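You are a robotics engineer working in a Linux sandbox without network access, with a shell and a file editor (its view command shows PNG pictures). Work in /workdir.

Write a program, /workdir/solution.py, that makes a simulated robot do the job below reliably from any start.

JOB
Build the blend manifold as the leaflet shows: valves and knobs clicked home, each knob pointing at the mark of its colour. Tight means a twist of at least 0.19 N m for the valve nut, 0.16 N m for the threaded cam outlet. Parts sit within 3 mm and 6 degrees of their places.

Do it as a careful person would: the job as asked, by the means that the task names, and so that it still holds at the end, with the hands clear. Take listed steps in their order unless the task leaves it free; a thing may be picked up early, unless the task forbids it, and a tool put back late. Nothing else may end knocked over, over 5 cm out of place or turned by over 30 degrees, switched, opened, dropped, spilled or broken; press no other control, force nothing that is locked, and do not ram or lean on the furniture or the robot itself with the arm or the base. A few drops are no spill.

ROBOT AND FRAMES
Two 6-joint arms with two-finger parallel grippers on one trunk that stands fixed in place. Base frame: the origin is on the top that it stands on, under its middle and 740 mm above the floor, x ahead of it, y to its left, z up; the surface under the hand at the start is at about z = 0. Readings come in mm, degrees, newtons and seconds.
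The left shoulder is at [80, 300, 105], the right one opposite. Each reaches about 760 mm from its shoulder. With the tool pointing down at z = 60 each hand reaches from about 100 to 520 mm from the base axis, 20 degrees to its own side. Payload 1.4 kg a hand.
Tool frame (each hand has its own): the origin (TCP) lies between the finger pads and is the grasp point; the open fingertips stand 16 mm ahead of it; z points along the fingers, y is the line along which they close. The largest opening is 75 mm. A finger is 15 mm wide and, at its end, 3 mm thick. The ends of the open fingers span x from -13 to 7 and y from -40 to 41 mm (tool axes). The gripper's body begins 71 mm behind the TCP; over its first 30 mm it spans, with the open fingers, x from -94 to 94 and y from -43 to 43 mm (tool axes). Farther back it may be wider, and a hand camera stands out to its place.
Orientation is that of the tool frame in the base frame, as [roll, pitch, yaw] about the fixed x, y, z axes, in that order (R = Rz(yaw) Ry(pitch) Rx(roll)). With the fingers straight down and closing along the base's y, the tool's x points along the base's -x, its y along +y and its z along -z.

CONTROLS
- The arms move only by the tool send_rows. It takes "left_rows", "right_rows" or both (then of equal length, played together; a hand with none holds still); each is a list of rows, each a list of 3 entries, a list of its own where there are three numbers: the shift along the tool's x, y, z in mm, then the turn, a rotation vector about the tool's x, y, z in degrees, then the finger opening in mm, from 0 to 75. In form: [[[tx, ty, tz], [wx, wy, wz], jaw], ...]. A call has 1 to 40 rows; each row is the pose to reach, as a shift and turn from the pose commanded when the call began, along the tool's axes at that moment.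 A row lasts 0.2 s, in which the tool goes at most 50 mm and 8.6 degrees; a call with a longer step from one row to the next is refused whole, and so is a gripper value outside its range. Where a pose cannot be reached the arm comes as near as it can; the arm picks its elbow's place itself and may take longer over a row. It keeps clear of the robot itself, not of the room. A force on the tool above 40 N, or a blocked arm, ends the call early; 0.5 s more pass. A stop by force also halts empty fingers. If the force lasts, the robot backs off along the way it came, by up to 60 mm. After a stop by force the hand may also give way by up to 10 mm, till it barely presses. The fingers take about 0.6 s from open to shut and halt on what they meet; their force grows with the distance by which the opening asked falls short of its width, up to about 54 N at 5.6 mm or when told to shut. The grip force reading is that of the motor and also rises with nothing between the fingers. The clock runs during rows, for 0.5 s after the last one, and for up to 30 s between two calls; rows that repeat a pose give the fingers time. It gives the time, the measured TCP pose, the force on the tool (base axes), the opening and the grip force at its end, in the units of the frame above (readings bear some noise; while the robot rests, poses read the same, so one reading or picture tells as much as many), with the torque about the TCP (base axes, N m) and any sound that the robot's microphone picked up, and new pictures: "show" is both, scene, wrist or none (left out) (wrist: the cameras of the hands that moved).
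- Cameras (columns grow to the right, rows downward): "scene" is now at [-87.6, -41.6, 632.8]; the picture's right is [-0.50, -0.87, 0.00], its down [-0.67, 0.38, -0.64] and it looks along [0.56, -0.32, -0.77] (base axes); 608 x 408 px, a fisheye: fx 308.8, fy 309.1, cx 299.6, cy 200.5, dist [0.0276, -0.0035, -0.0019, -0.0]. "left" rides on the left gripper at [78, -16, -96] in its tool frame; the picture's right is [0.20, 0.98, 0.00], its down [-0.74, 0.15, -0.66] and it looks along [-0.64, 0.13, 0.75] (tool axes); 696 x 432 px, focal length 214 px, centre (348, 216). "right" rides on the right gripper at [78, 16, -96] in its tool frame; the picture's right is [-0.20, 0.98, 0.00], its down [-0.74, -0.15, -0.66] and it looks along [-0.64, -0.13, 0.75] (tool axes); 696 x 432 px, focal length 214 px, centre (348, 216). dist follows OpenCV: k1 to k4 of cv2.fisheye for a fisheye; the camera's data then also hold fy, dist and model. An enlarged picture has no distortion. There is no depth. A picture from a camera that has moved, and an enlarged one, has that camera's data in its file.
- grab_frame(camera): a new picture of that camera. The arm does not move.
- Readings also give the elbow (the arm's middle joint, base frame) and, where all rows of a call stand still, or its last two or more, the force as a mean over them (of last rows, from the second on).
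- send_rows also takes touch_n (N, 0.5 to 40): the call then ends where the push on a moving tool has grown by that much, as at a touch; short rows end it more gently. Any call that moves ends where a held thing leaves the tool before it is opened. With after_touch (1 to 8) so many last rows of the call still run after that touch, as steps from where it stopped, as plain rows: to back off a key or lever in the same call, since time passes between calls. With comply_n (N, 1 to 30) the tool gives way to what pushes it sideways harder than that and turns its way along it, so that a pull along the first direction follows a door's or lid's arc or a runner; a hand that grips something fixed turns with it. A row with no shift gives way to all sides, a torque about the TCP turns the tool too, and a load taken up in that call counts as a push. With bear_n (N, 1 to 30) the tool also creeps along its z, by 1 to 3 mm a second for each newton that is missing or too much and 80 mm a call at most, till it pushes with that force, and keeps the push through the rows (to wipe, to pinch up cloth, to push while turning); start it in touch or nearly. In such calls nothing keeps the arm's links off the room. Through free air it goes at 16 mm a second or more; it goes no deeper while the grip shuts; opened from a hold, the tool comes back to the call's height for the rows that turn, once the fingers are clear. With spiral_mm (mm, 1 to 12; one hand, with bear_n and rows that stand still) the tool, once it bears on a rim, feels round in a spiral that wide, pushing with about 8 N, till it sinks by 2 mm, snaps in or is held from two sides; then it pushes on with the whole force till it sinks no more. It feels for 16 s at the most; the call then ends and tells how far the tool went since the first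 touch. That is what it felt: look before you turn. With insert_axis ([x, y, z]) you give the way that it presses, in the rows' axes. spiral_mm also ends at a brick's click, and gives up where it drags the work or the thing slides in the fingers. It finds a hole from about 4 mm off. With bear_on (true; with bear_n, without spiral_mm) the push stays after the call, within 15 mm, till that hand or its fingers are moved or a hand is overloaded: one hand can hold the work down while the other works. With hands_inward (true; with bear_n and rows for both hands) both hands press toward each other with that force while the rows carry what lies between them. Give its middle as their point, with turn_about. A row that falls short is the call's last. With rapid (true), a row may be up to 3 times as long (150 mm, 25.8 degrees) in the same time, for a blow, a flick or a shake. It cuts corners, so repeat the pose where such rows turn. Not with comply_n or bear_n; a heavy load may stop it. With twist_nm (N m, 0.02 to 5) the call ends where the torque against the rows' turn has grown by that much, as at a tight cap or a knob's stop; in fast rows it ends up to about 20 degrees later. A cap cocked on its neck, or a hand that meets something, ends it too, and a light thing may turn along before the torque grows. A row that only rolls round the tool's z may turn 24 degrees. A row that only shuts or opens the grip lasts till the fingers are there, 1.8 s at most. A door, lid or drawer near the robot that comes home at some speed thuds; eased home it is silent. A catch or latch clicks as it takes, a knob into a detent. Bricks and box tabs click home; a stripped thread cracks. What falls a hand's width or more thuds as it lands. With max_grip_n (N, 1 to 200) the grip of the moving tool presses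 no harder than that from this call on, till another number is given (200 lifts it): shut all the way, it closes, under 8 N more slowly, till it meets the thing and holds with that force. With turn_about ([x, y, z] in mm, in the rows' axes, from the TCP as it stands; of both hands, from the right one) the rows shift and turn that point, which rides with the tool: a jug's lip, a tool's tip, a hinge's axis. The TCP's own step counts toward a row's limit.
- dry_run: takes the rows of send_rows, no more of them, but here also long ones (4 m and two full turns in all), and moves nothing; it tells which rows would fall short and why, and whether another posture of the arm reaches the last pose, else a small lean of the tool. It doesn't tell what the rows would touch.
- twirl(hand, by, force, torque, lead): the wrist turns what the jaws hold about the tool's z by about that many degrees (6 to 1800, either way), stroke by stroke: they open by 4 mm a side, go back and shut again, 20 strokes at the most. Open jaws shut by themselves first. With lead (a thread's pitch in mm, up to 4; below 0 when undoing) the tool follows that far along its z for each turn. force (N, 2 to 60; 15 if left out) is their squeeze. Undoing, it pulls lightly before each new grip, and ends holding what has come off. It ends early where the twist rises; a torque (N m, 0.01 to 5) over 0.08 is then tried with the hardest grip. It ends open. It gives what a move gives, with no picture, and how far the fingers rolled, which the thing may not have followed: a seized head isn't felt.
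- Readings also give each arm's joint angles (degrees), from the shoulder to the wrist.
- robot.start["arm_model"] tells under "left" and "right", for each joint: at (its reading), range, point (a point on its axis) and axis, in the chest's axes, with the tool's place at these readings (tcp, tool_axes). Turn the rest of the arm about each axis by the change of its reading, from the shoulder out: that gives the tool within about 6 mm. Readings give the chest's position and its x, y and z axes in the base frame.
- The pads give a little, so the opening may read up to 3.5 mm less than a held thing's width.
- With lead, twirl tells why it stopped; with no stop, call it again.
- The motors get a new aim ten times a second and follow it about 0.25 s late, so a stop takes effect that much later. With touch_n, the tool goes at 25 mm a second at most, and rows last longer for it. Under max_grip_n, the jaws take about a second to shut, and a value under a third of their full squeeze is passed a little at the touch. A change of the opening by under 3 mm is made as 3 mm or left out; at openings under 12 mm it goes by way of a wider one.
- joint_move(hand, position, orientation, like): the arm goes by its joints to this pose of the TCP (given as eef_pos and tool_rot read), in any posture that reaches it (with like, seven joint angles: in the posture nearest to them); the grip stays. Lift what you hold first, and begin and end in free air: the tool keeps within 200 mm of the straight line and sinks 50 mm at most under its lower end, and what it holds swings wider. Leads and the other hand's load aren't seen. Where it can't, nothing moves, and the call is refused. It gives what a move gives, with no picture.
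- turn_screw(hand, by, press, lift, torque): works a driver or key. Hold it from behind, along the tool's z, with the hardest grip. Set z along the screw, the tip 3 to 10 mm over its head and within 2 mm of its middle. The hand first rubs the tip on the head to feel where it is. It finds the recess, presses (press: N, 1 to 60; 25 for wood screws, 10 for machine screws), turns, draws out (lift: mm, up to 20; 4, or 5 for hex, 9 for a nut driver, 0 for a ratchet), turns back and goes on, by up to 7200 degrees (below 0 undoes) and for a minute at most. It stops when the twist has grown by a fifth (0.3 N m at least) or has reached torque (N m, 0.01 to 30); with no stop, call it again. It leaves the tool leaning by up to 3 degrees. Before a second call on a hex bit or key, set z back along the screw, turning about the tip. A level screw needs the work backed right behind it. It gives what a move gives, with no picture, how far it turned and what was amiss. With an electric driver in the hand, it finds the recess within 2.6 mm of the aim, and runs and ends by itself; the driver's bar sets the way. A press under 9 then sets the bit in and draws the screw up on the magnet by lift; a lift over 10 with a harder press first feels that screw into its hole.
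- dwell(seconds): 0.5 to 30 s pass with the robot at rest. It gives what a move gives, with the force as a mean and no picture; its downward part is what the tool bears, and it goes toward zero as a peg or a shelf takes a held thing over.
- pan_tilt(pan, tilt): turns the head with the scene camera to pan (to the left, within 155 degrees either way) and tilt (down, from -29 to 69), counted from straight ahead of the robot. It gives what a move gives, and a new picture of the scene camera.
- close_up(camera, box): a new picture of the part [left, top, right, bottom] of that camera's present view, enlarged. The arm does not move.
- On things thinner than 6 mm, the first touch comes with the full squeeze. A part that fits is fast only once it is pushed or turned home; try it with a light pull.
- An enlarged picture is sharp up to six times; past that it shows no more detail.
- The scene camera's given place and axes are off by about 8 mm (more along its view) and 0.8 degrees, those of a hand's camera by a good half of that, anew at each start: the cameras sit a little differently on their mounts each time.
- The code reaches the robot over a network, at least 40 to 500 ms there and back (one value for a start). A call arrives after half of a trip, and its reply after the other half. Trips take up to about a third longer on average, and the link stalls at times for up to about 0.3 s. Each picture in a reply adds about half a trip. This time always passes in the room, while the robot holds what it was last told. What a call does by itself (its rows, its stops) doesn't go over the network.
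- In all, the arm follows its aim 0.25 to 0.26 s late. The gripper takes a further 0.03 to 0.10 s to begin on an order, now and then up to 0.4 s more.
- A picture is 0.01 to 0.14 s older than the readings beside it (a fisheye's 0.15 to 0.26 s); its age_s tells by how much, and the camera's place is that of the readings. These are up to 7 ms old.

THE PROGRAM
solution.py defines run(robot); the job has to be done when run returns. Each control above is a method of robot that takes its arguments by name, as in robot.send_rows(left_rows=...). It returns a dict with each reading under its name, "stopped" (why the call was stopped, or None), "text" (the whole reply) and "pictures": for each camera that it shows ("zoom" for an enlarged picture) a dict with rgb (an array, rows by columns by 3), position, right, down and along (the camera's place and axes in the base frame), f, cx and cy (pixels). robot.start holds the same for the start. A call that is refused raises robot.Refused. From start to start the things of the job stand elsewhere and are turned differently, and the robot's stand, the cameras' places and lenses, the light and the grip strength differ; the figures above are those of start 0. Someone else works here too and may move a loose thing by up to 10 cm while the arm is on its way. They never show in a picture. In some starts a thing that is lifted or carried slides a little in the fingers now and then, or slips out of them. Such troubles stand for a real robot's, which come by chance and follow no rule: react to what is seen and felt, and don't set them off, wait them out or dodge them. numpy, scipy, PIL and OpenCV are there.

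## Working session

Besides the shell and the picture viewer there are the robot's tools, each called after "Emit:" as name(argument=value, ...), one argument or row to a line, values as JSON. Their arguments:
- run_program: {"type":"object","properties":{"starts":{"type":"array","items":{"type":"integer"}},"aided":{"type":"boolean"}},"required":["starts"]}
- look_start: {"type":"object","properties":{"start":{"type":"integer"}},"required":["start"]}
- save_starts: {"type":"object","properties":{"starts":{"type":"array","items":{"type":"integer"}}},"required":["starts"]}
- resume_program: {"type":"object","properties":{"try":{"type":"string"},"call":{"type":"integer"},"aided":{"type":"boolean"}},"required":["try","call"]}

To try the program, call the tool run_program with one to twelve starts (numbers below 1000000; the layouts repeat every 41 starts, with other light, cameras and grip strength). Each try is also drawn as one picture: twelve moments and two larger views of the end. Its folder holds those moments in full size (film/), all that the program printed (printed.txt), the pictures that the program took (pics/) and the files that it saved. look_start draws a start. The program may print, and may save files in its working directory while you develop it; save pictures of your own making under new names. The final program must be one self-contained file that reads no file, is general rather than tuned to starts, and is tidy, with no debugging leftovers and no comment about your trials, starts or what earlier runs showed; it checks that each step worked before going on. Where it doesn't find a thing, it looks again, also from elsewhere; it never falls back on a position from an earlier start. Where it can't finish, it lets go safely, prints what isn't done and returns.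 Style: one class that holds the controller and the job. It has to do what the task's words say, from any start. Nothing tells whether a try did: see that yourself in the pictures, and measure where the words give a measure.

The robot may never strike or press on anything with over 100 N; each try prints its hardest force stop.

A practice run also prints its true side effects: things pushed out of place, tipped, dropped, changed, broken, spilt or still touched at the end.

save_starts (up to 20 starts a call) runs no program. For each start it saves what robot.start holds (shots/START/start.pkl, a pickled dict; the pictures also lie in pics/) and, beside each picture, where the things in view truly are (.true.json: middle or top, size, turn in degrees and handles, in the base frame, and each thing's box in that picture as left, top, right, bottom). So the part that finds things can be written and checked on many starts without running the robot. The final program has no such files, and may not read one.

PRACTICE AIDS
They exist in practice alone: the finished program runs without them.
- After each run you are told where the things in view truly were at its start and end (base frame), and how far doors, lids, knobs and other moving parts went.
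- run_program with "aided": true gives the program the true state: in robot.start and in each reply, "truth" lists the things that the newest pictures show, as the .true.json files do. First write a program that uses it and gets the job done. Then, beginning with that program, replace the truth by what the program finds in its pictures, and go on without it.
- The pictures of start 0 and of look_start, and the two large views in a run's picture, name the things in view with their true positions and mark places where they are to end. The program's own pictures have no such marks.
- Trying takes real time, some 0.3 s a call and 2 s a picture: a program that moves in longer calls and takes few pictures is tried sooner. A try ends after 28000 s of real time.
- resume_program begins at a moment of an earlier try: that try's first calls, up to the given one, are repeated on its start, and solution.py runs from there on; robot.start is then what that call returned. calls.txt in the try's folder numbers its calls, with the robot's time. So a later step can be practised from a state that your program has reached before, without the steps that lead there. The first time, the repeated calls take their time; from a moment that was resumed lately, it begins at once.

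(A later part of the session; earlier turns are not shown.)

```bash
cd /workdir && cat p5.py
```

```text
# ---------------------------------------------------------------- the controller and the job

# Doubt about each camera's errors: its mount and its base (shift, turn), then its arm's joint offsets and sag.
ERROR_SPREAD = np.array(2 * [[(3, 3, 6, 0.3, 0.3, 0.3), (6, 6, 2, 0.3, 0.7, 0.3), (0.7, 0.4, 0.4, 2, 2, 3), (0.05,) * 6]]
                        + [[(6, 6, 14, 0.7, 0.7, 0.7), (2, 2, 1, 0.2, 0.2, 0.2), (1,) * 6, (1,) * 6]])
SURVEY = ((190, 170), (470, 130), (190, -200), (470, -230), (150, -570), (450, -560), (700, -350))


class Setback(Exception):
    """A step went wrong in a way that a fresh look and another try may mend."""


class ManifoldBuilder:
    def __init__(self, robot):
        self.robot = robot
        self.reading = dict(robot.start)
        self.hands = [Record(name=name, side=side, root=frame(SHOULDERS[name]), jaw=75.0) for name, side in SIDES.items()]
        self.head = Record(name="scene", root=np.eye(4))
        self.cameras = [*self.hands, self.head]
        for camera in self.cameras:
            camera.lens = robot.start["pictures"][camera.name]
            camera.wood = wood_colour(camera.lens["rgb"])
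            camera.base, camera.errors = camera.root, np.zeros(ERROR_SPREAD.shape[1:])
        for hand in self.hands:
            hand.aim = tool_pose(hand, self.read_joints(hand))
            hand.mount = inverse(hand.aim) @ given_camera(hand.lens)
        self.sightings = []
        self.manifold = self.board = self.leaflet = self.table = None
        self.loose, self.seated = [], []
        self.held = self.kind = None
        self.hand = self.hands[1]
        self.clicked, self.turned = False, 0
        self.setbacks = 0
        self.random = np.random.default_rng(0)

    # ------------------------------------------------------------ readings

    def call(self, control, **arguments):
        try:
            reply = getattr(self.robot, control)(**arguments)
        except self.robot.Refused as refusal:
            raise Setback(f"{control} was refused: {refusal}") from refusal
        self.reading.update(reply)
        self.clicked |= any(line.startswith("heard") and ("snap" in line or "click" in line)
                            for line in reply["text"].splitlines())
        return reply

    def read(self, hand, name):
        return self.reading[f"{hand.name}_{name}"]

    def read_joints(self, hand):
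        return np.delete(self.read(hand, "joint angles"), 2)

    def true_joints(self, hand, joints):
        torque = weight_torque(hand, joints)
        return joints + hand.errors[2] + (SAG + hand.errors[3]) * torque + PLAY * np.tanh(torque / 0.1)

    def joints_to_ask(self, hand, joints):
        return 2 * joints - self.true_joints(hand, joints)

    def joints(self, hand):
        return self.true_joints(hand, self.read_joints(hand))

    def tool(self, hand):
        return tool_pose(hand, self.joints(hand))

    def push(self, hand):
        """How hard the tool presses down."""
        return self.read(hand, "contact_force")[2]

    def is_holding(self, hand, kind, hold):
        return WIDTHS[kind] - 4.5 < self.read(hand, "width") < width_of(kind, hold) + 0.3

    # ------------------------------------------------------------ motion

    def send(self, hand, poses, **options):
        """Runs the tool through poses as the motors count them; tells why it stopped early, if it did."""
        while len(poses):
            rows = offset(inverse(hand.aim) @ np.array(poses[:40]))
            rows = rows[:np.argmax(np.r_[np.linalg.norm(rows[:, 3:], axis=1) > 165, True])]
            arguments = {hand.name + "_rows": [[row[:3].tolist(), row[3:].tolist(), float(hand.jaw)] for row in rows]}
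            stopped = self.call("send_rows", **arguments, **options)["stopped"]
            hand.aim, poses = poses[len(rows) - 1], poses[len(rows):]
            reached = tool_pose(hand, self.read_joints(hand))
            if stopped or "bear_n" in options:
                hand.aim = reached
            elif not len(poses) and abs(self.push(hand)) < 4:
                lag = offset(inverse(hand.aim) @ reached).reshape(2, 3)
                excess = np.clip(1 - np.array([1.2, 0.6]) / (np.linalg.norm(lag, axis=1) + 1e-9), 0, 1)
                hand.aim = hand.aim @ frame(*(lag * excess[:, None]))
            if self.held and self.held.hand is hand and not self.is_holding(**vars(self.held)):
                raise Setback(f"the {self.held.kind} slipped in the fingers")
            if stopped:
                return stopped
        return None

    def run_joints(self, hand, stations):
        path = joint_path(hand, [joints_for(hand, hand.aim), *self.joints_to_ask(hand, np.array(stations))])
        stopped = self.send(hand, tool_pose(hand, np.vstack([path, path[-1]])))
        if stopped:
            raise Setback("a move was stopped: " + stopped)

    def run_line(self, hand, end, pace, **options):
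        """Goes straight to a pose as the motors count it, by pace mm a row."""
        step = offset(inverse(hand.aim) @ end)
        count = int(max(np.linalg.norm(step[:3]) / pace, np.linalg.norm(step[3:]) / 4)) + 1
        shares = np.r_[np.arange(1, count + 1) / count, 1]
        return self.send(hand, [hand.aim @ frame(*(share * step).reshape(2, 3)) for share in shares], **options)

    def asked(self, hand, tools):
        """The poses to ask for so that the tool truly gets to these."""
        joints = joints_for(hand, tools)
        if np.isnan(joints).any():
            raise Setback("a pose is out of reach")
        return tool_pose(hand, self.joints_to_ask(hand, joints))

    def glide(self, hand, tool, pace=12, **options):
        return self.run_line(hand, self.asked(hand, tool), pace, **options)

    def shift(self, hand, way, pace=12, **options):
        return self.run_line(hand, shifted(hand.aim, way), pace, **options)

    def settle(self, hand, tool, tolerance=1.5):
        """Goes to a pose in free air and takes out what friction leaves over."""
        self.glide(hand, tool)
        for _ in range(4):
            gap = tool[:3, 3] - self.tool(hand)[:3, 3]
            if np.linalg.norm(gap * (1, 1, 0.3)) < tolerance:
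                break
            self.shift(hand, 0.7 * gap)
        if distance(tool[:3, 3], self.tool(hand)[:3, 3]) > 5:
            raise Setback("the hand does not get to its place")

    def approach(self, hand, tool):
        """Goes slowly toward a pose until the tool meets something. Friction can feign a touch, so it tries twice."""
        for force in (7, 12):
            if not self.glide(hand, tool, 2, touch_n=force):
                break
        self.ease(hand)

    def rise(self, hand):
        """Draws the hand straight back from its work, as far as it reaches."""
        tools = np.array([backed_off(self.tool(hand), length) for length in (LIFT, 25, 15, 5)])
        self.glide(hand, tools[np.argmax(joint_room(joints_for(hand, tools)) > 1)])

    def ease(self, hand):
        """Rises till the tool hardly presses."""
        for _ in range(3):
            if self.push(hand) < 4:
                break
            self.shift(hand, UP * (self.push(hand) - 2) / 3)

    def set_jaw(self, hand, jaw, **options):
        hand.jaw = min(jaw, 75)
        self.send(hand, [hand.aim] * 3, **options)

    def obstacles(self, without=None):
        things = [solid.points for solid in STAND] + [circle(55, 370, hand.base[:3, 3]) for hand in self.hands]
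        placed = [(MANIFOLD, self.manifold)] + [(PARTS[part.kind], part.pose) for part in self.loose + self.seated
                                                if part is not without]
        if self.board is not None:
            placed.append((BOARD, self.board))
        things += [carried(pose, solid.points) for model, pose in placed for solid in model.solids]
        return obstacle_map(things, [carried(self.leaflet, LEAFLET.points), carried(self.manifold, WALL.points)])

    def travel(self, hand, goal, margin=14):
        """Goes to these joint angles by the shortest of some ways that keeps clear of everything."""
        def detours(joints):
            tucked = np.r_[joints[0], TUCKED[1:5], joints[5]]
            tool = tool_pose(hand, joints)
            escapes = joints_for(hand, np.array([shifted(tool, way) for way in (
                55 * UP, 35 * UP - 35 * tool[:3, 2], 25 * UP, -45 * tool[:3, 2])]))
            escapes = escapes[joint_room(escapes) > 2][:2]
            return [[], [joints + 0.35 * (tucked - joints)], [tucked]] + [
                [escape, *rest] for escape in escapes for rest in ([], [tucked])]

        obstacles, start, best = self.obstacles(), self.joints(hand), (np.inf, None)
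        for leaving in detours(start):
            for arriving in detours(goal):
                stations = [start, *leaving, *arriving[::-1], goal]
                path = np.vstack([start, joint_path(hand, stations, (9, 4))])
                room = room_for(obstacles, hand, path, hand.jaw, self.held)
                if room.min() > min(room[0], room[-1], 3) - 1.5 and len(path) + (margin - room).clip(0).sum() < best[0]:
                    best = (len(path) + (margin - room).clip(0).sum(), stations[1:])
        if best[1] is None:
            raise Setback("there is no clear way")
        self.run_joints(hand, best[1])

    def tuck(self, hand):
        """Draws the hand up and in, and swings the arm out of the scene camera's way."""
        swing = self.joints(hand)[0]
        if abs(swing - PARKED[0]) > 10:
            self.run_joints(hand, [np.r_[swing, TUCKED[1:]], np.r_[PARKED[0], TUCKED[1:]], PARKED])

    def park(self, hand):
        if abs(self.joints(hand)[0] - PARKED[0]) > 10:
            self.travel(hand, np.r_[self.joints(hand)[0], TUCKED[1:]])
            self.tuck(hand)

    def take_turn(self, hand):
        """Leaves the table to this hand."""
        self.park(self.hands[hand is self.hands[0]])
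        self.hand = hand
        if abs(self.joints(hand)[0] - PARKED[0]) <= 10:
            self.run_joints(hand, [np.r_[PARKED[0], TUCKED[1:]], np.r_[-50, TUCKED[1:]]])

    # ------------------------------------------------------------ looking

    def camera_pose(self, camera, source):
        """True pose of a camera; the source is its arm's joint readings, or the scene camera's given pose."""
        if camera is self.head:
            pose = camera.base @ source
        else:
            pose = tool_pose(camera, self.true_joints(camera, source)) @ camera.mount
        return pose @ frame(*camera.errors[0].reshape(2, 3))

    def look(self, camera, box=None):
        """A new view, with the mask of the pixels that the robot hides."""
        if box is None:
            picture = self.call("grab_frame", camera=camera.name)["pictures"][camera.name]
        else:
            picture = self.call("close_up", camera=camera.name, box=[int(side) for side in box])["pictures"]["zoom"]
        source = given_camera(picture) if camera is self.head else self.read_joints(camera)
        view = make_view(picture, self.camera_pose(camera, source), camera.wood)
        view.owner, view.source, view.arms = camera, source, silhouette(view, STAND, np.eye(4), 14)
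        view.fingers = np.zeros_like(view.arms)
        for hand in self.hands:
            frames, gripper = link_frames(hand, self.joints(hand)), fingers(self.read(hand, "width")) + PALM
            if hand is camera:
                view.fingers = silhouette(view, gripper, frames[-1], 1.2)
                bodies = zip(LINK_SOLIDS[:2], frames)
            else:
                bodies = [*zip(LINK_SOLIDS, frames), (gripper + camera_solids(hand.side), frames[-1])]
            for solids, pose in bodies:
                view.arms |= silhouette(view, solids, pose, 14)
        view.hidden = view.arms | view.fingers
        if self.leaflet is not None:
            grey = silhouette(view, MANIFOLD.solids, self.manifold, 4)
            if self.board is not None:
                grey |= silhouette(view, BOARD.solids, self.board, 4)
            view.maps["black"] = np.maximum(view.maps["black"], view.maps["glossy black"].clip(0, 1) * ~grey)
        return view

    def zoom(self, hand, points, margin):
        """An enlarged view of these points and a margin in mm round them."""
        lens, size = hand.lens, np.array(hand.lens["rgb"].shape[1::-1])
        local = carried(inverse(self.camera_pose(hand, self.read_joints(hand))), points)
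        pixels = pixels_of(Record(f=lens["f"], middle=np.array([lens["cx"], lens["cy"]])), local).clip(0, size)
        span = np.ptp(pixels, axis=0) + 2 * margin * lens["f"] / max(local[:, 2].mean(), 50)
        half = size * np.clip((span / size).max(), 1 / 6, 1) / 2
        middle = np.clip((pixels.min(0) + pixels.max(0)) / 2, half, size - half)
        return self.look(hand, np.r_[middle - half, middle + half])

    def look_from_head(self, place, span=200):
        sight = np.r_[place[:2], 0] - self.head.lens["position"]
        tilt = np.degrees(np.arctan2(-sight[2], np.linalg.norm(sight[:2])))
        picture = self.call("pan_tilt", pan=float(heading_of(sight)), tilt=float(min(tilt, 68)))["pictures"]["scene"]
        lens = Record(camera=given_camera(picture), f=picture["f"], middle=np.array([picture["cx"], picture["cy"]]))
        middle = np.clip(project(lens, np.r_[place[:2], 0]), span / 2, np.array(picture["rgb"].shape[1::-1]) - span / 2)
        return self.look(self.head, np.r_[middle - span / 2, middle + span / 2])

    def covered(self, view, parts, margin=2):
        """The pixels that the robot, what it holds, or these parts hide."""
        hidden = view.hidden
        if self.held:
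            parts = [*parts, Record(kind=self.held.kind, pose=self.tool(self.held.hand) @ self.held.hold)]
        for part in parts:
            hidden = hidden | silhouette(view, PARTS[part.kind].solids, part.pose, margin)
        return hidden

    def manifold_sides(self, view):
        return silhouette(view, MANIFOLD.solids, self.manifold, 2.5) & ~silhouette(view, MANIFOLD.prints[:1], self.manifold, 0)

    def clutter(self, view):
        """The pixels where no loose part is to be sought."""
        table = silhouette(view, [self.table], np.eye(4), 0) | silhouette(view, MANIFOLD.prints[:1], self.manifold, 0)
        table &= ~silhouette(view, LEAFLET.solids, self.leaflet, 4)
        table &= ~silhouette(view, MANIFOLD.solids if view.owner is self.head else MANIFOLD.prints[4:], self.manifold, 4)
        return self.covered(view, self.seated, 4) | self.manifold_sides(view) | ~table

    def level_at(self, view, pixel):
        """Height of the top on which a part rests that shows at this pixel."""
        for pose, model, top in ((self.manifold, MANIFOLD.prints[0], BLOCK_TOP), (self.board, BOARD.solids[0], BOARD_TOP)):
            if pose is not None:
                place = carried(inverse(pose), on_plane(view, pixel, top + 10))[:2]
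                if (place > model.points.min(0)[:2] - 6).all() and (place < model.points.max(0)[:2] + 6).all():
                    return top
        return 0

    def sight_board(self, view):
        """Takes the board's place anew from a view, so that it agrees with what else the view shows."""
        hidden = self.clutter(view)
        shown = visible(project(view, carried(self.board, BOARD.points)), hidden).mean()
        if shown > 0.15 and distance(view.camera[:3, 3], self.board[:3, 3]) < 300:
            match = slide_match(view, hidden, BOARD, self.board @ turned("z", (-3, 0, 3)), 2.5, 20)
            fit = fit_edges(view, hidden, BOARD, match.pose, (5, 5, 2, 1, 1, 2), 6, False)
            if fit.support > 0.5 and fit.hits > 60:
                self.board = posed(fit.pose[:3, 3] * (1, 1, 0), heading_of(fit.pose[:3, 0]))

    def observe(self, view):
        """Brings the board's place and the list of loose parts up to date with a view."""
        def is_plain(part):
            sight = view.camera[:3, 3] - part.pose[:3, 3]
            return np.linalg.norm(sight) < 2 * view.f and sight[2] > 0.4 * np.linalg.norm(sight)

        def is_likely(part):
            is_in_reach = min(distance(part.pose[:3, 3], hand.base[:3, 3]) for hand in self.hands) < 760
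            return is_in_reach and (part.pose[2, 3] < BLOCK_TOP or part.kind == self.kind)

        if self.board is not None and view.owner is not self.head:
            self.sight_board(view)
        hidden = self.clutter(view)
        found = [part for part in find_parts(view, hidden, self.level_at) if is_plain(part) and is_likely(part)]
        for part in list(self.loose):
            twins = [new for new in found if distance(new.pose[:3, 3], part.pose[:3, 3]) < 20]
            shown = visible(project(view, carried(part.pose, PART_POINTS[part.kind])), hidden).mean()
            if is_plain(part) and shown > 0.9 or any(new.seen >= min(part.seen, 0.9) for new in twins):
                self.loose = [other for other in self.loose if other is not part]
            else:
                found = [new for new in found if all(new is not twin for twin in twins)]
        self.loose += found

    def viewpoints(self, hand, target, near, far, margin):
        """Joint angles from which the hand's camera sees a point past its fingers, and its lines of sight."""
        count, uniform = 5000, self.random.uniform
        tools = turned("z", uniform(0, 360, count)) @ DOWNWARD @ turned("y", uniform(-55, 30, count))
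        tools = tools @ turned("x", uniform(-30, 30, count))
        rays = np.c_[uniform(-0.55, 0.55, count), uniform(-0.6, -0.1, count), np.ones(count)]
        rays *= (uniform(near, far, count) / np.linalg.norm(rays, axis=1))[:, None]
        tools = shifted(tools, target - np.einsum("nij,nj->ni", tools[:, :3, :3], carried(hand.mount, rays)))
        joints, eyes = joints_for(hand, tools), carried(tools, hand.mount[:3, 3])
        keep = np.flatnonzero((joint_room(joints) > 8) & (eyes[:, 2] - target[2] > 0.4 * np.linalg.norm(rays, axis=1)))
        obstacles = self.obstacles()
        keep = keep[room_for(obstacles, hand, joints[keep], 75) > margin]
        if not len(keep):
            raise Setback("the hand finds no place to look from")
        sights = eyes[keep] - target
        beam = target + sights[:, None] * np.linspace(0.2, 0.7, 12)[:, None]
        return joints[keep], sights, room_at(obstacles, beam).min(1)

    def go_and_look(self, hand, target, slant=20, length=170, near=None):
        """Brings the hand's camera to where it sees a point from about this slant and distance."""
        self.take_turn(hand)
        joints, sights, beam_room = self.viewpoints(hand, target, 0.85 * length, 2 * length, 18)
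        lengths = np.linalg.norm(sights, axis=1)
        slants = np.degrees(np.arccos(sights[:, 2] / lengths))
        way = abs(joints - (self.joints(hand) if near is None else near)).sum(1)
        costs = abs(slants - slant) / 6 + abs(lengths - length) / 35 + (20 - beam_room).clip(0) / 3 + way / 70
        self.travel(hand, joints[np.argmin(costs + self.doubt(costs.shape))])

    def doubt(self, size):
        """Chance added to costs, so that a step that has failed is tried in another way."""
        return self.random.uniform(0, 0.8 * min(self.setbacks, 5), size)

    # ------------------------------------------------------------ calibration

    def sight(self, view, fit, anchor):
        """Keeps what a fit of one of the anchors or of the "fingers" says about the camera's pose."""
        noise = [0.5] * 3 + [0.12] * 3 if anchor in ANCHORS else [0.3] * 3 + [0.2] * 3
        covariance = inverse(fit.information + 1e-4 * np.eye(6)) + np.diag(noise) ** 2
        self.sightings.append(Record(camera=view.owner, source=view.source, anchor=anchor,
                                     pose=inverse(fit.pose) @ view.camera, weight=inverse(np.linalg.cholesky(covariance))))

    def calibrate(self):
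        """Finds the errors of arms and cameras, and the anchors' places, that best explain all sightings."""
        groups = [group for camera in self.cameras for anchor in (*ANCHORS, "fingers")
                  if (group := [entry for entry in self.sightings if entry.camera is camera and entry.anchor == anchor])]
        anchors = sorted(set(ANCHORS) & {entry.anchor for entry in self.sightings})

        def misfit(values):
            errors, places = np.split(values, [ERROR_SPREAD.size])
            for camera, own in zip(self.cameras, errors.reshape(ERROR_SPREAD.shape) * ERROR_SPREAD):
                camera.errors, camera.base = own, camera.root @ frame(*own[1].reshape(2, 3))
            terms, poses = [errors], {}
            for anchor, (x, y, heading, *slant) in zip(anchors, places.reshape(-1, 5)):
                setattr(self, anchor, posed((x, y, 0), heading))
                poses[anchor] = getattr(self, anchor) @ frame(turn=(*slant, 0))
                terms.append(np.divide(slant, (0.1, 0.4) if anchor == "manifold" else 0.1))
            for group in groups:
                camera, anchor, sources = group[0].camera, group[0].anchor, np.array([entry.source for entry in group])
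                pose = poses[anchor] if anchor in poses else tool_pose(camera, self.true_joints(camera, sources))
                seen, reckoned = pose @ np.array([entry.pose for entry in group]), self.camera_pose(camera, sources)
                gaps = np.c_[(seen - reckoned)[:, :3, 3], offset(seen @ inverse(reckoned))[:, 3:]]
                terms.append(np.einsum("nij,nj->ni", [entry.weight for entry in group], gaps).ravel())
            return np.concatenate(terms)

        aims = [inverse(hand.base) @ hand.aim for hand in self.hands]
        values = np.r_[np.ravel([camera.errors for camera in self.cameras] / ERROR_SPREAD),
                       np.ravel([(*offset(getattr(self, anchor))[[0, 1, 5]], 0, 0) for anchor in anchors])]
        slopes, weights = approx_fprime(values, misfit, 1e-4), 1
        for _ in range(8):
            values -= np.linalg.solve(weights * slopes.T @ slopes, weights * slopes.T @ misfit(values))
            weights = 1 / np.hypot(1, misfit(values) / 2.5)
        for hand, aim in zip(self.hands, aims):
            hand.aim = hand.base @ aim

    def sight_anchor(self, view, anchor):
        """Finds an anchor near its known place in a view, and calibrates with it."""
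        model, eye = ANCHORS[anchor], view.camera[:3, 3]
        match = slide_match(view, view.hidden, model, getattr(self, anchor) @ turned("z", (-5, 0, 5)), 3, 45)
        fit = fit_edges(view, view.hidden, model, match.pose, (12, 12, 12, 2.5, 2.5, 2.5), 8, False, eye)
        is_found = fit.support > 0.55 and fit.hits > 90
        if is_found:
            self.sight(view, fit, anchor)
            self.calibrate()
        return is_found

    def sight_fingers(self, hand, jaw):
        self.set_jaw(hand, jaw)
        tips, tool = shape(fingers(self.read(hand, "width"))[:4]), self.tool(hand)
        view = self.zoom(hand, carried(tool, tips.points), 12)
        hidden = view.arms | silhouette(view, fingers(self.read(hand, "width"))[4:], tool, 4)
        fit = fit_edges(view, hidden, tips, tool, (5, 5, 5, 0.5, 0.5, 0.5), 8, pivot=view.camera[:3, 3])
        if fit.support > 0.5:
            self.sight(view, fit, "fingers")
            self.calibrate()

    def tour(self, hand, anchor, stops):
        """Shows an anchor to a hand's camera from postures that differ widely; tells how often it was found."""
        points = carried(getattr(self, anchor), ANCHORS[anchor].prints[0].points)
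        size = distance(points[0], points[-1])
        joints, sights, _ = self.viewpoints(hand, points.mean(0), 100 + size / 3, 150 + size, 60)
        steep = np.argsort(-sights[:, 2] / np.linalg.norm(sights, axis=1))[:max(len(joints) * 2 // 3, 12)]
        joints, chosen = joints[steep], [0]
        scaled = joints / (20, 20, 25, 25, 25, 60)
        while len(chosen) < stops:
            chosen.append(np.argmax(np.linalg.norm(scaled[:, None] - scaled[chosen], axis=2).min(1)))
        postures, seen = list(joints[chosen]), 0
        while postures:
            self.travel(hand, postures.pop(np.argmin([abs(posture - self.joints(hand)).max() for posture in postures])), 55)
            seen += self.sight_anchor(self.zoom(hand, points, 35), anchor)
        return seen

    def calibrate_arm(self, hand):
        """Shows the fingers to the hand's camera, then the manifold and the board."""
        self.take_turn(hand)
        self.travel(hand, np.r_[35, TUCKED[1:]])
        for jaw in (40, 75):
            self.sight_fingers(hand, jaw)
        if self.tour(hand, "manifold", 8) < 4:
            raise Setback(f"the {hand.name} camera does not make out the manifold")
        if self.board is not None:
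            self.tour(hand, "board", 5)

    def beside_manifold(self, view):
        """Brings a scene view up to date with the calibration; gives the mask of all but the table round the manifold."""
        view.camera = self.camera_pose(self.head, view.source)
        off_table = ~silhouette(view, [self.table], np.eye(4), 0)
        return view.hidden | off_table | silhouette(view, MANIFOLD.solids, self.manifold, 5)

    def find_leaflet(self, overview):
        hidden = self.beside_manifold(overview)
        self.leaflet = self.manifold @ frame((195, 0, 0))
        for reach, turns in ((150, np.arange(-24, 25, 4)), (30, np.arange(-4, 5))):
            self.leaflet = slide_match(overview, hidden, LEAFLET, self.leaflet @ turned("z", turns), 5, reach).pose
        hidden = overview.hidden | silhouette(overview, MANIFOLD.solids, self.manifold, 5)
        for _ in range(3):
            self.leaflet = fit_edges(overview, hidden, LEAFLET_FACE, self.leaflet, (10, 10, 0.01, 0.01, 0.01, 3), 8).pose

    def find_board(self, overview):
        board = find_grey(overview, self.beside_manifold(overview), BOARD, BOARD_TOP)
        if board is not None:
            view = self.look_from_head(board[:3, 3], 115)
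            fits = [fit_edges(view, view.hidden, BOARD, pose, (5, 5, 0.3, 0.1, 0.1, 4), 6)
                    for pose in board @ turned("z", (0, 180))]
            self.board = max(fits, key=lambda fit: fit.hits).pose
            self.sight_anchor(view, "board")

    def find_manifold(self):
        """Looks for the manifold from the head, in several directions if need be; gives the view that shows it."""
        for place in ((400, -170), (400, 100), (300, -450), (650, -170)):
            overview = self.look_from_head(place, 380)
            self.table = table_outline([overview])
            off_table = ~silhouette(overview, [self.table], np.eye(4), 0)
            self.manifold = find_grey(overview, overview.hidden | off_table, MANIFOLD, BLOCK_TOP)
            if self.manifold is not None and self.sight_anchor(self.look_from_head(self.manifold[:3, 3], 170), "manifold"):
                return overview
        raise Setback("the manifold is not to be seen")

    def prepare(self):
        for hand in self.hands:
            self.tuck(hand)
        overview = self.find_manifold()
        self.find_leaflet(overview)
        self.find_board(overview)
        for hand in self.hands[::-1]:
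            self.calibrate_arm(hand)
        self.park(self.hand)
        views = [self.look_from_head(place) for place in SURVEY]
        self.table = table_outline(views)
        self.find_leaflet(overview)
        for view in views:
            self.observe(view)
```

```bash
cd /workdir && cat p4.py && cat devrun.py && cat L.sh
```

```text
# ---------------------------------------------------------------- room to move

CELL, CORNER, GRID = 2.0, np.array([-400.0, -1150.0]), (800, 1050)


def cells_of(points):
    """Row and column of the plan of the table under each point."""
    return np.clip((points[..., :2] - CORNER) / CELL + 0.5, 0, np.array(GRID) - 1).astype(int)


def plan_points():
    rows, columns = np.indices(GRID, np.float32)
    return np.dstack([rows * CELL + CORNER[0], columns * CELL + CORNER[1], np.zeros(GRID)]).astype(np.float32)


def table_outline(views):
    """The table's top as a flat piece: the hull of the largest stretch of wood in these views."""
    points, wood = plan_points(), np.zeros(GRID, np.uint8)
    for view in views:
        wood |= cv2.remap(view.maps["wood"], project(view, points).astype(np.float32), None, cv2.INTER_LINEAR) > 0.7
    _, labels, stats, _ = cv2.connectedComponentsWithStats(cv2.erode(wood, np.ones((5, 5))))
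    corners = cv2.convexHull(points[labels == np.argmax(stats[1:, 4]) + 1, :2].copy())[:, 0]
    return prism("wood", cv2.approxPolyDP(corners, 3, True)[:, 0], (0,))


def obstacle_map(things, walls):
    """The faces of the walls and, for some heights, how far every cell lies from the things that reach that high."""
    heights = np.zeros(GRID, np.float32)
    for top, points in sorted(((float(points[:, 2].max()), points) for points in things), key=lambda entry: entry[0]):
        fill_hull(heights, (points[:, 1::-1] - CORNER[::-1]) / CELL, top)
    levels = np.array([9.5, 17.3, 20, 29, 38, 47, 62, 70, 85, 101, 160, 215, 270, 500, 900])
    tops = [heights[(heights > low) & (heights <= high)].max(initial=0) for low, high in zip(np.r_[0, levels], levels)]
    return Record(walls=[np.unique(ConvexHull(points).equations.round(4), axis=0).astype(np.float32) for points in walls],
                  layers=[(top, CELL * (cv2.distanceTransform(np.uint8(heights <= low), cv2.DIST_L2, 5) - 1).clip(0))
                          for low, top in zip(np.r_[0, levels], tops) if top > 0])


def room_aside(obstacles, points):
    """Distance of each point from the obstacles; below zero inside them."""
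    cells, flat = cells_of(points).reshape(-1, 2), points.reshape(-1, 3).astype(np.float32)
    index, heights = cells[:, 0] * GRID[1] + cells[:, 1], flat[:, 2].copy()
    room = np.min([(faces[:, :3] @ flat.T + faces[:, 3:]).max(0) for faces in obstacles.walls], axis=0) - 1.5
    for top, distances in obstacles.layers:
        aside, over = distances.take(index), heights - top
        room = np.minimum(room, np.where(aside > 0, np.hypot(aside, over.clip(0)), over))
    return room.reshape(points.shape[:-1])


def room_at(obstacles, points):
    """Distance of each point from the obstacles and the table."""
    return np.minimum(room_aside(obstacles, points), points[..., 2])


def room_for(obstacles, hand, joints, jaw, load=None):
    """How much room the hand, its load and the forearm have to spare at each set of joint angles."""
    frames, (points, margins) = link_frames(hand, joints), hand_points(hand.side, round(jaw))
    room = (room_at(obstacles, carried(frames[-1], points)) - margins).min(-1)
    for link, points in FOREARM_POINTS.items():
        room = np.minimum(room, room_at(obstacles, carried(frames[link], points)).min(-1) - 12)
    if load is not None:
        room = np.minimum(room, room_at(obstacles, carried(frames[-1] @ load.hold, PART_POINTS[load.kind])).min(-1))
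    return room


# ---------------------------------------------------------------- ways to hold a part

WIDTHS = {"ball": 16, "valve": 17.4, "nut": 42, "outlet": 23.6, **dict.fromkeys(COLOURS, 32)}
# How far down a part's axis the fingertips may reach, and the corners (x, z) of their pads in the tool frame.
LOWEST_PINCH = {"valve": -1.9, "outlet": 2.5, "nut": -5, **dict.fromkeys(COLOURS, -5)}
PAD = np.array([(6.5, 16), (-5.5, 16), (-18, 0), (6.5, 0)])
FLANGES = {"valve": -6.6, "outlet": -7.3}
LEANS = {"ball": [0], "valve": range(-60, 111, 10), "outlet": range(-70, 111, 10)}
LIFT = 35
STOP_COST = 5
STEEP = 35
SHOVE = 45
ATTEMPTS = 8


def lean_of(holds):
    return np.degrees(np.arctan2(-holds[..., 0, 2], -holds[..., 2, 2]))


def is_from_top(lean):
    """Whether the fingers can stay above a part's flange at this lean."""
    return (lean > -77) & (lean < 120)


def hold_of(kind, lean, depth=11, pointer=0):
    """Pose of a part in the tool frame, its axis leaning by so much from the fingers' direction."""
    reaches = (PAD[:4 if kind == "valve" else 2] - (0, 11)) @ (np.sin(np.radians(lean)), np.cos(np.radians(lean)))
    pinch = LOWEST_PINCH[kind] + reaches.max() if kind != "ball" and is_from_top(lean) else FLANGES.get(kind, 0)
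    hold = frame((0, 0, depth)) @ turned("y", lean) @ turned("x", 180) @ frame((0, 0, -pinch), (0, 0, pointer))
    across = carried(hold, PARTS[kind].points)[:, 1]
    return shifted(hold, (0, -(across.min() + across.max()) / 2, 0))


def width_of(kind, holds):
    """How wide a part is between the fingers."""
    whole = np.ptp(carried(holds, PARTS[kind].points)[..., 1], axis=-1).round()
    return np.where(is_from_top(lean_of(holds)) & (kind in FLANGES), WIDTHS[kind], whole)


def is_tumbled(part):
    return part.kind in TUMBLED and tilt_of(part.pose) > 45


@lru_cache(maxsize=None)
def holds_of(kind, all_round):
    """The holds worth trying, and what speaks against each; all_round adds those that only serve to move a part."""
    leans = LEANS.get(kind, range(-60, 61, 10))
    depths = (11, 13, 16) if kind == "ball" else (11, 13)
    pointers = (-30, -15, 0, 15, 30, 150, 180, 210) if kind in COLOURS else (0,)
    choices = [(lean, depth, pointer) for lean in leans for depth in depths for pointer in pointers]
    if all_round and kind != "ball":
        steps = range(130, 276, 12) if kind in FLANGES else range(75, 286, 15)
        choices += [(wrapped(lean), 12, pointer) for lean in steps for pointer in pointers]
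    if all_round and kind in COLOURS:
        choices += [(lean, 12, side * pointer) for lean in range(-55, 56, 10) for side in (-1, 1) for pointer in (45, 80, 100, 135)]
    costs = [0.2 * (depth - 11) ** 2 + abs(np.sin(np.radians(pointer))) + (abs(pointer) > 90)
             + min(abs(lean), 60) / 30 * (kind in TUMBLED) for lean, depth, pointer in choices]
    return np.array([hold_of(kind, *choice) for choice in choices]), np.array(costs)


def spins_of(kind):
    """The turns that leave a part looking the same."""
    spins = turned("z", [0] if kind in COLOURS else np.arange(0, 360, 15))
    if kind == "ball":
        spins = (spins[:, None] @ turned("y", np.arange(-48, 49, 12))).reshape(-1, 4, 4)
    return spins


def backed_off(tools, length):
    """The tool raised as steeply as it can be without a finger passing through what lies between the two."""
    closing = tools[..., :3, 1]
    way = UP - closing * closing[..., 2:]
    return shifted(tools, length * way / (np.linalg.norm(way, axis=-1, keepdims=True) + 1e-9))


def grips_at(obstacles, hand, kind, pose, holds, lift=LIFT):
    """For each hold of a part in this pose: the best tool pose, how wide to open there, and what speaks against it."""
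    tools = pose @ spins_of(kind) @ inverse(holds)[:, None]
    joints, tilts = joints_for(hand, tools), 180 - tilt_of(tools)
    reach = np.minimum(joint_room(joints), joint_room(joints_for(hand, backed_off(tools, lift))))
    slopes = np.degrees(np.arcsin(abs(tools[..., 2, 1]).clip(0, 1)))
    costs = (14 - reach).clip(0) / 5 + (tilts / 35) ** 2 + slopes / 8
    costs[(reach < 3) | (slopes > 35) | (tilts > 80)] = np.inf
    widths, jaws = width_of(kind, holds), np.zeros(costs.shape)
    for width in set(widths):
        for gap, allowance in ((0, -1), (4.5, -1), (9, 1.5)):
            keep = np.isfinite(costs) & (widths == width)[:, None]
            room = room_for(obstacles, hand, joints[keep], width + 2 * gap)
            costs[keep] += np.where(room > allowance, (3 - room).clip(0) / 3, np.inf if allowance < 0 else 1.5)
            jaws[keep] = np.where(room > allowance, width + 2 * gap, jaws[keep])
    best = np.arange(len(holds)), np.argmin(costs, axis=1)
    return Record(tools=tools[best], jaws=jaws[best], costs=costs[best])


def lined_up(kind, pose, goal):
    """The pose at the goal that a part in this pose reaches with the least turn."""
    if kind in COLOURS:
        return goal
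    axis = np.zeros(3) if kind == "ball" else np.cross(pose[:3, 2], goal[:3, 2])
    sine = np.linalg.norm(axis)
    turn = axis / (sine + 1e-12) * np.degrees(np.arctan2(sine, pose[:3, 2] @ goal[:3, 2]))
    return nudged(pose, np.r_[goal[:3, 3] - pose[:3, 3], turn])
"""dev-only tracing wrapper round blend.py"""
import blend, numpy as np, cv2, time, pickle, traceback, os, functools, glob
from blend import *
np.set_printoptions(precision=1,suppress=True,linewidth=200)
class G: f=None; b=None; n=0; calls=0; depth=0; truth={}; t0=time.time(); fits=[]
def log(*a): print(f'{G.calls:4d}','  '*G.depth,*a,file=G.f,flush=True)
def P(T): return f'{T[:3,3].round(1)} t{tilt_of(T):.0f} h{heading_of(T[:3,2]) if 8<tilt_of(T)<172 else heading_of(T[:3,0]):.0f}'
def brief(x):
    if isinstance(x,np.ndarray): return P(x) if x.shape==(4,4) else str(x.round(1)) if x.size<8 else f'<{x.shape}>'
    if isinstance(x,Record) and hasattr(x,'root'): return x.name
    if isinstance(x,Record): return '{'+' '.join(f'{k}={brief(v)}' for k,v in vars(x).items() if k in('kind','pose','hand','cost','stage','name','hold'))+'}'
    if isinstance(x,float): return f'{x:.2f}'
    if isinstance(x,(list,tuple)): return '['+' '.join(map(brief,x[:4]))+']'
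    return str(x)[:160]
def overlay(view,hidden,model,poses,solids,name):
    im=(np.clip((view.rgb/255.)**.7,0,1)*255).astype(np.uint8)[:,:,::-1].copy(); im[hidden]=(im[hidden]*.7+np.array([50,0,50])).astype(np.uint8)
    for pose,col in zip(poses,((255,200,0),(0,0,255))):
        for u in project(view,carried(pose,outline(view,model,pose,solids)[0])): cv2.circle(im,tuple(int(np.clip(v+.5,-9999,9999)) for v in u),1,col,-1)
    cv2.putText(im,name,(4,16),0,.55,(0,255,255),1); cv2.imwrite(f'fits/{name.split()[0]}.jpg',im)
QUIET={'call','read','read_joints','true_joints','joints_to_ask','joints','tool','push','is_holding','send','run_joints','run_line','asked','obstacles','camera_pose','look','zoom','look_from_head','covered','clutter','level_at','viewpoints','doubt','sight','calibrate','take_turn','tool_costs','grip_costs','seat_pose','glide','shift','stages','__init__','held_pose','travel','manifold_sides','lookouts','ease','rise','tool_for','nearest_hand','twist','seat','best_grip','awkwardness','insist','sits_right','shut_on','approach','park','tuck','set_jaw','table_margin'}
def trace(name,fn):
    @functools.wraps(fn)
    def w(s,*a,**k):
        log(name,*map(brief,a)); G.depth+=1
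        try: r=fn(s,*a,**k)
        except Setback as e:
            if not getattr(e,'told',0): log('SETBACK',e); e.told=1
            raise
        finally: G.depth-=1
        if r is not None: log(' ->',brief(r))
        if name in('observe',): log('   loose',' '.join(f'{p.kind}{p.pose[:3,3].round().astype(int)}' for p in s.loose).replace('  ',' '))
        if name in('calibrate_arm',): log('   man',P(s.manifold),*[f'\n        {c.name} {np.array2string(c.errors.ravel(),precision=2)}' for c in s.cameras])
        return r
    return w
def install():
    if getattr(blend,'_traced',0): return
    blend._traced=1; B=ManifoldBuilder
    for n,fn in list(vars(B).items()):
        if callable(fn) and n not in QUIET: setattr(B,n,trace(n,fn))
    call=B.call
    def c(s,control,**k):
        G.calls+=1; r=call(s,control,**k)
        for t in r.get('truth') or []: G.truth[t['name'],tuple(t['centre'])]=t
        if control=='send_rows':
            h='left' if 'left_rows' in k else 'right'; H=s.hands[h=='right']; T=s.tool(H); known=('time_s','left_','right_','chest','head pan','left joints','right joints','truth','stopped','stops so')
            ex=[l[:90] for l in r['text'].split('\n') if l and not l.startswith(known)]
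            log('.',h[0],len(k[h+'_rows']),{a:b for a,b in k.items() if 'rows' not in a} or '',T[:3,3].round(1),f't{180-tilt_of(T):.0f} r{s.read_joints(H)[5]:.0f}','F',r[h+'_contact_force'],'Tz',r[h+'_torque'][2],'w',r[h+'_width'],(r['stopped'] or '')[:70],ex or '')
        return r
    B.call=c
    fe=blend.fit_edges
    def f(view,hidden,model,pose,spread,reach=3,with_solids=True,pivot=None):
        r=fe(view,hidden,model,pose,spread,reach,with_solids,pivot)
        import sys; who=sys._getframe(1); fr=who.f_code.co_name
        if fr=='match_part' and not who.f_locals['closely']: return r
        G.n+=1; kind=[k for k,m in PARTS.items() if m is model] or ['man' if model is MANIFOLD else 'other']
        name=f'{G.calls:04d}_{G.n}_{kind[0]} {fr} s{r.support:.2f}'; overlay(view,hidden,model,(pose,r.pose),with_solids,name)
        log('fit',name,'n',r.hits,P(r.pose),'d',(r.pose[:3,3]-pose[:3,3]).round(1),offset(inverse(pose)@r.pose)[3:].round(1)); return r
    blend.fit_edges=f
def start(robot):
    G.f=open('log.txt','w'); G.calls=G.n=G.depth=0; G.truth={}; G.t0=time.time(); os.makedirs('fits',exist_ok=True); install()
    if robot.start['time_s']>0:
        d,G.calls=open('/workdir/resume.txt').read().split(); G.calls=int(G.calls)
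        b=ManifoldBuilder.__new__(ManifoldBuilder); load(b,glob.glob(f'/workdir/runs/{d}/state_*_{G.calls}.pkl')[0]); b.robot=robot; return b
    return ManifoldBuilder(robot)
def save(b,name): pickle.dump({k:v for k,v in vars(b).items() if k!='robot'},open(name,'wb'))
def load(b,name): vars(b).update(pickle.load(open(name,'rb')))
def job(robot,last=13):
    b=start(robot); blend.print=log
    try:
        if robot.start['time_s']==0: b.insist(b.prepare)
        for n in range(len(b.seated),last):
            save(b,f'state_{n}_{G.calls}.pkl'); log('=== STEP',n,STEPS[n],'t',b.reading['time_s'],'real',round(time.time()-G.t0)); b.insist(b.attempt,n)
        save(b,f'state_{last}_{G.calls}.pkl'); b.park(b.hand); log('=== DONE real',round(time.time()-G.t0),'cpu',round(time.process_time()),'rss',__import__('resource').getrusage(0).ru_maxrss//1000)
        if last==13: b.look_from_head(b.manifold[:3,3],190)
    except Exception: log('=== FAILED',traceback.format_exc())
python /workdir/L.py "$@"
```

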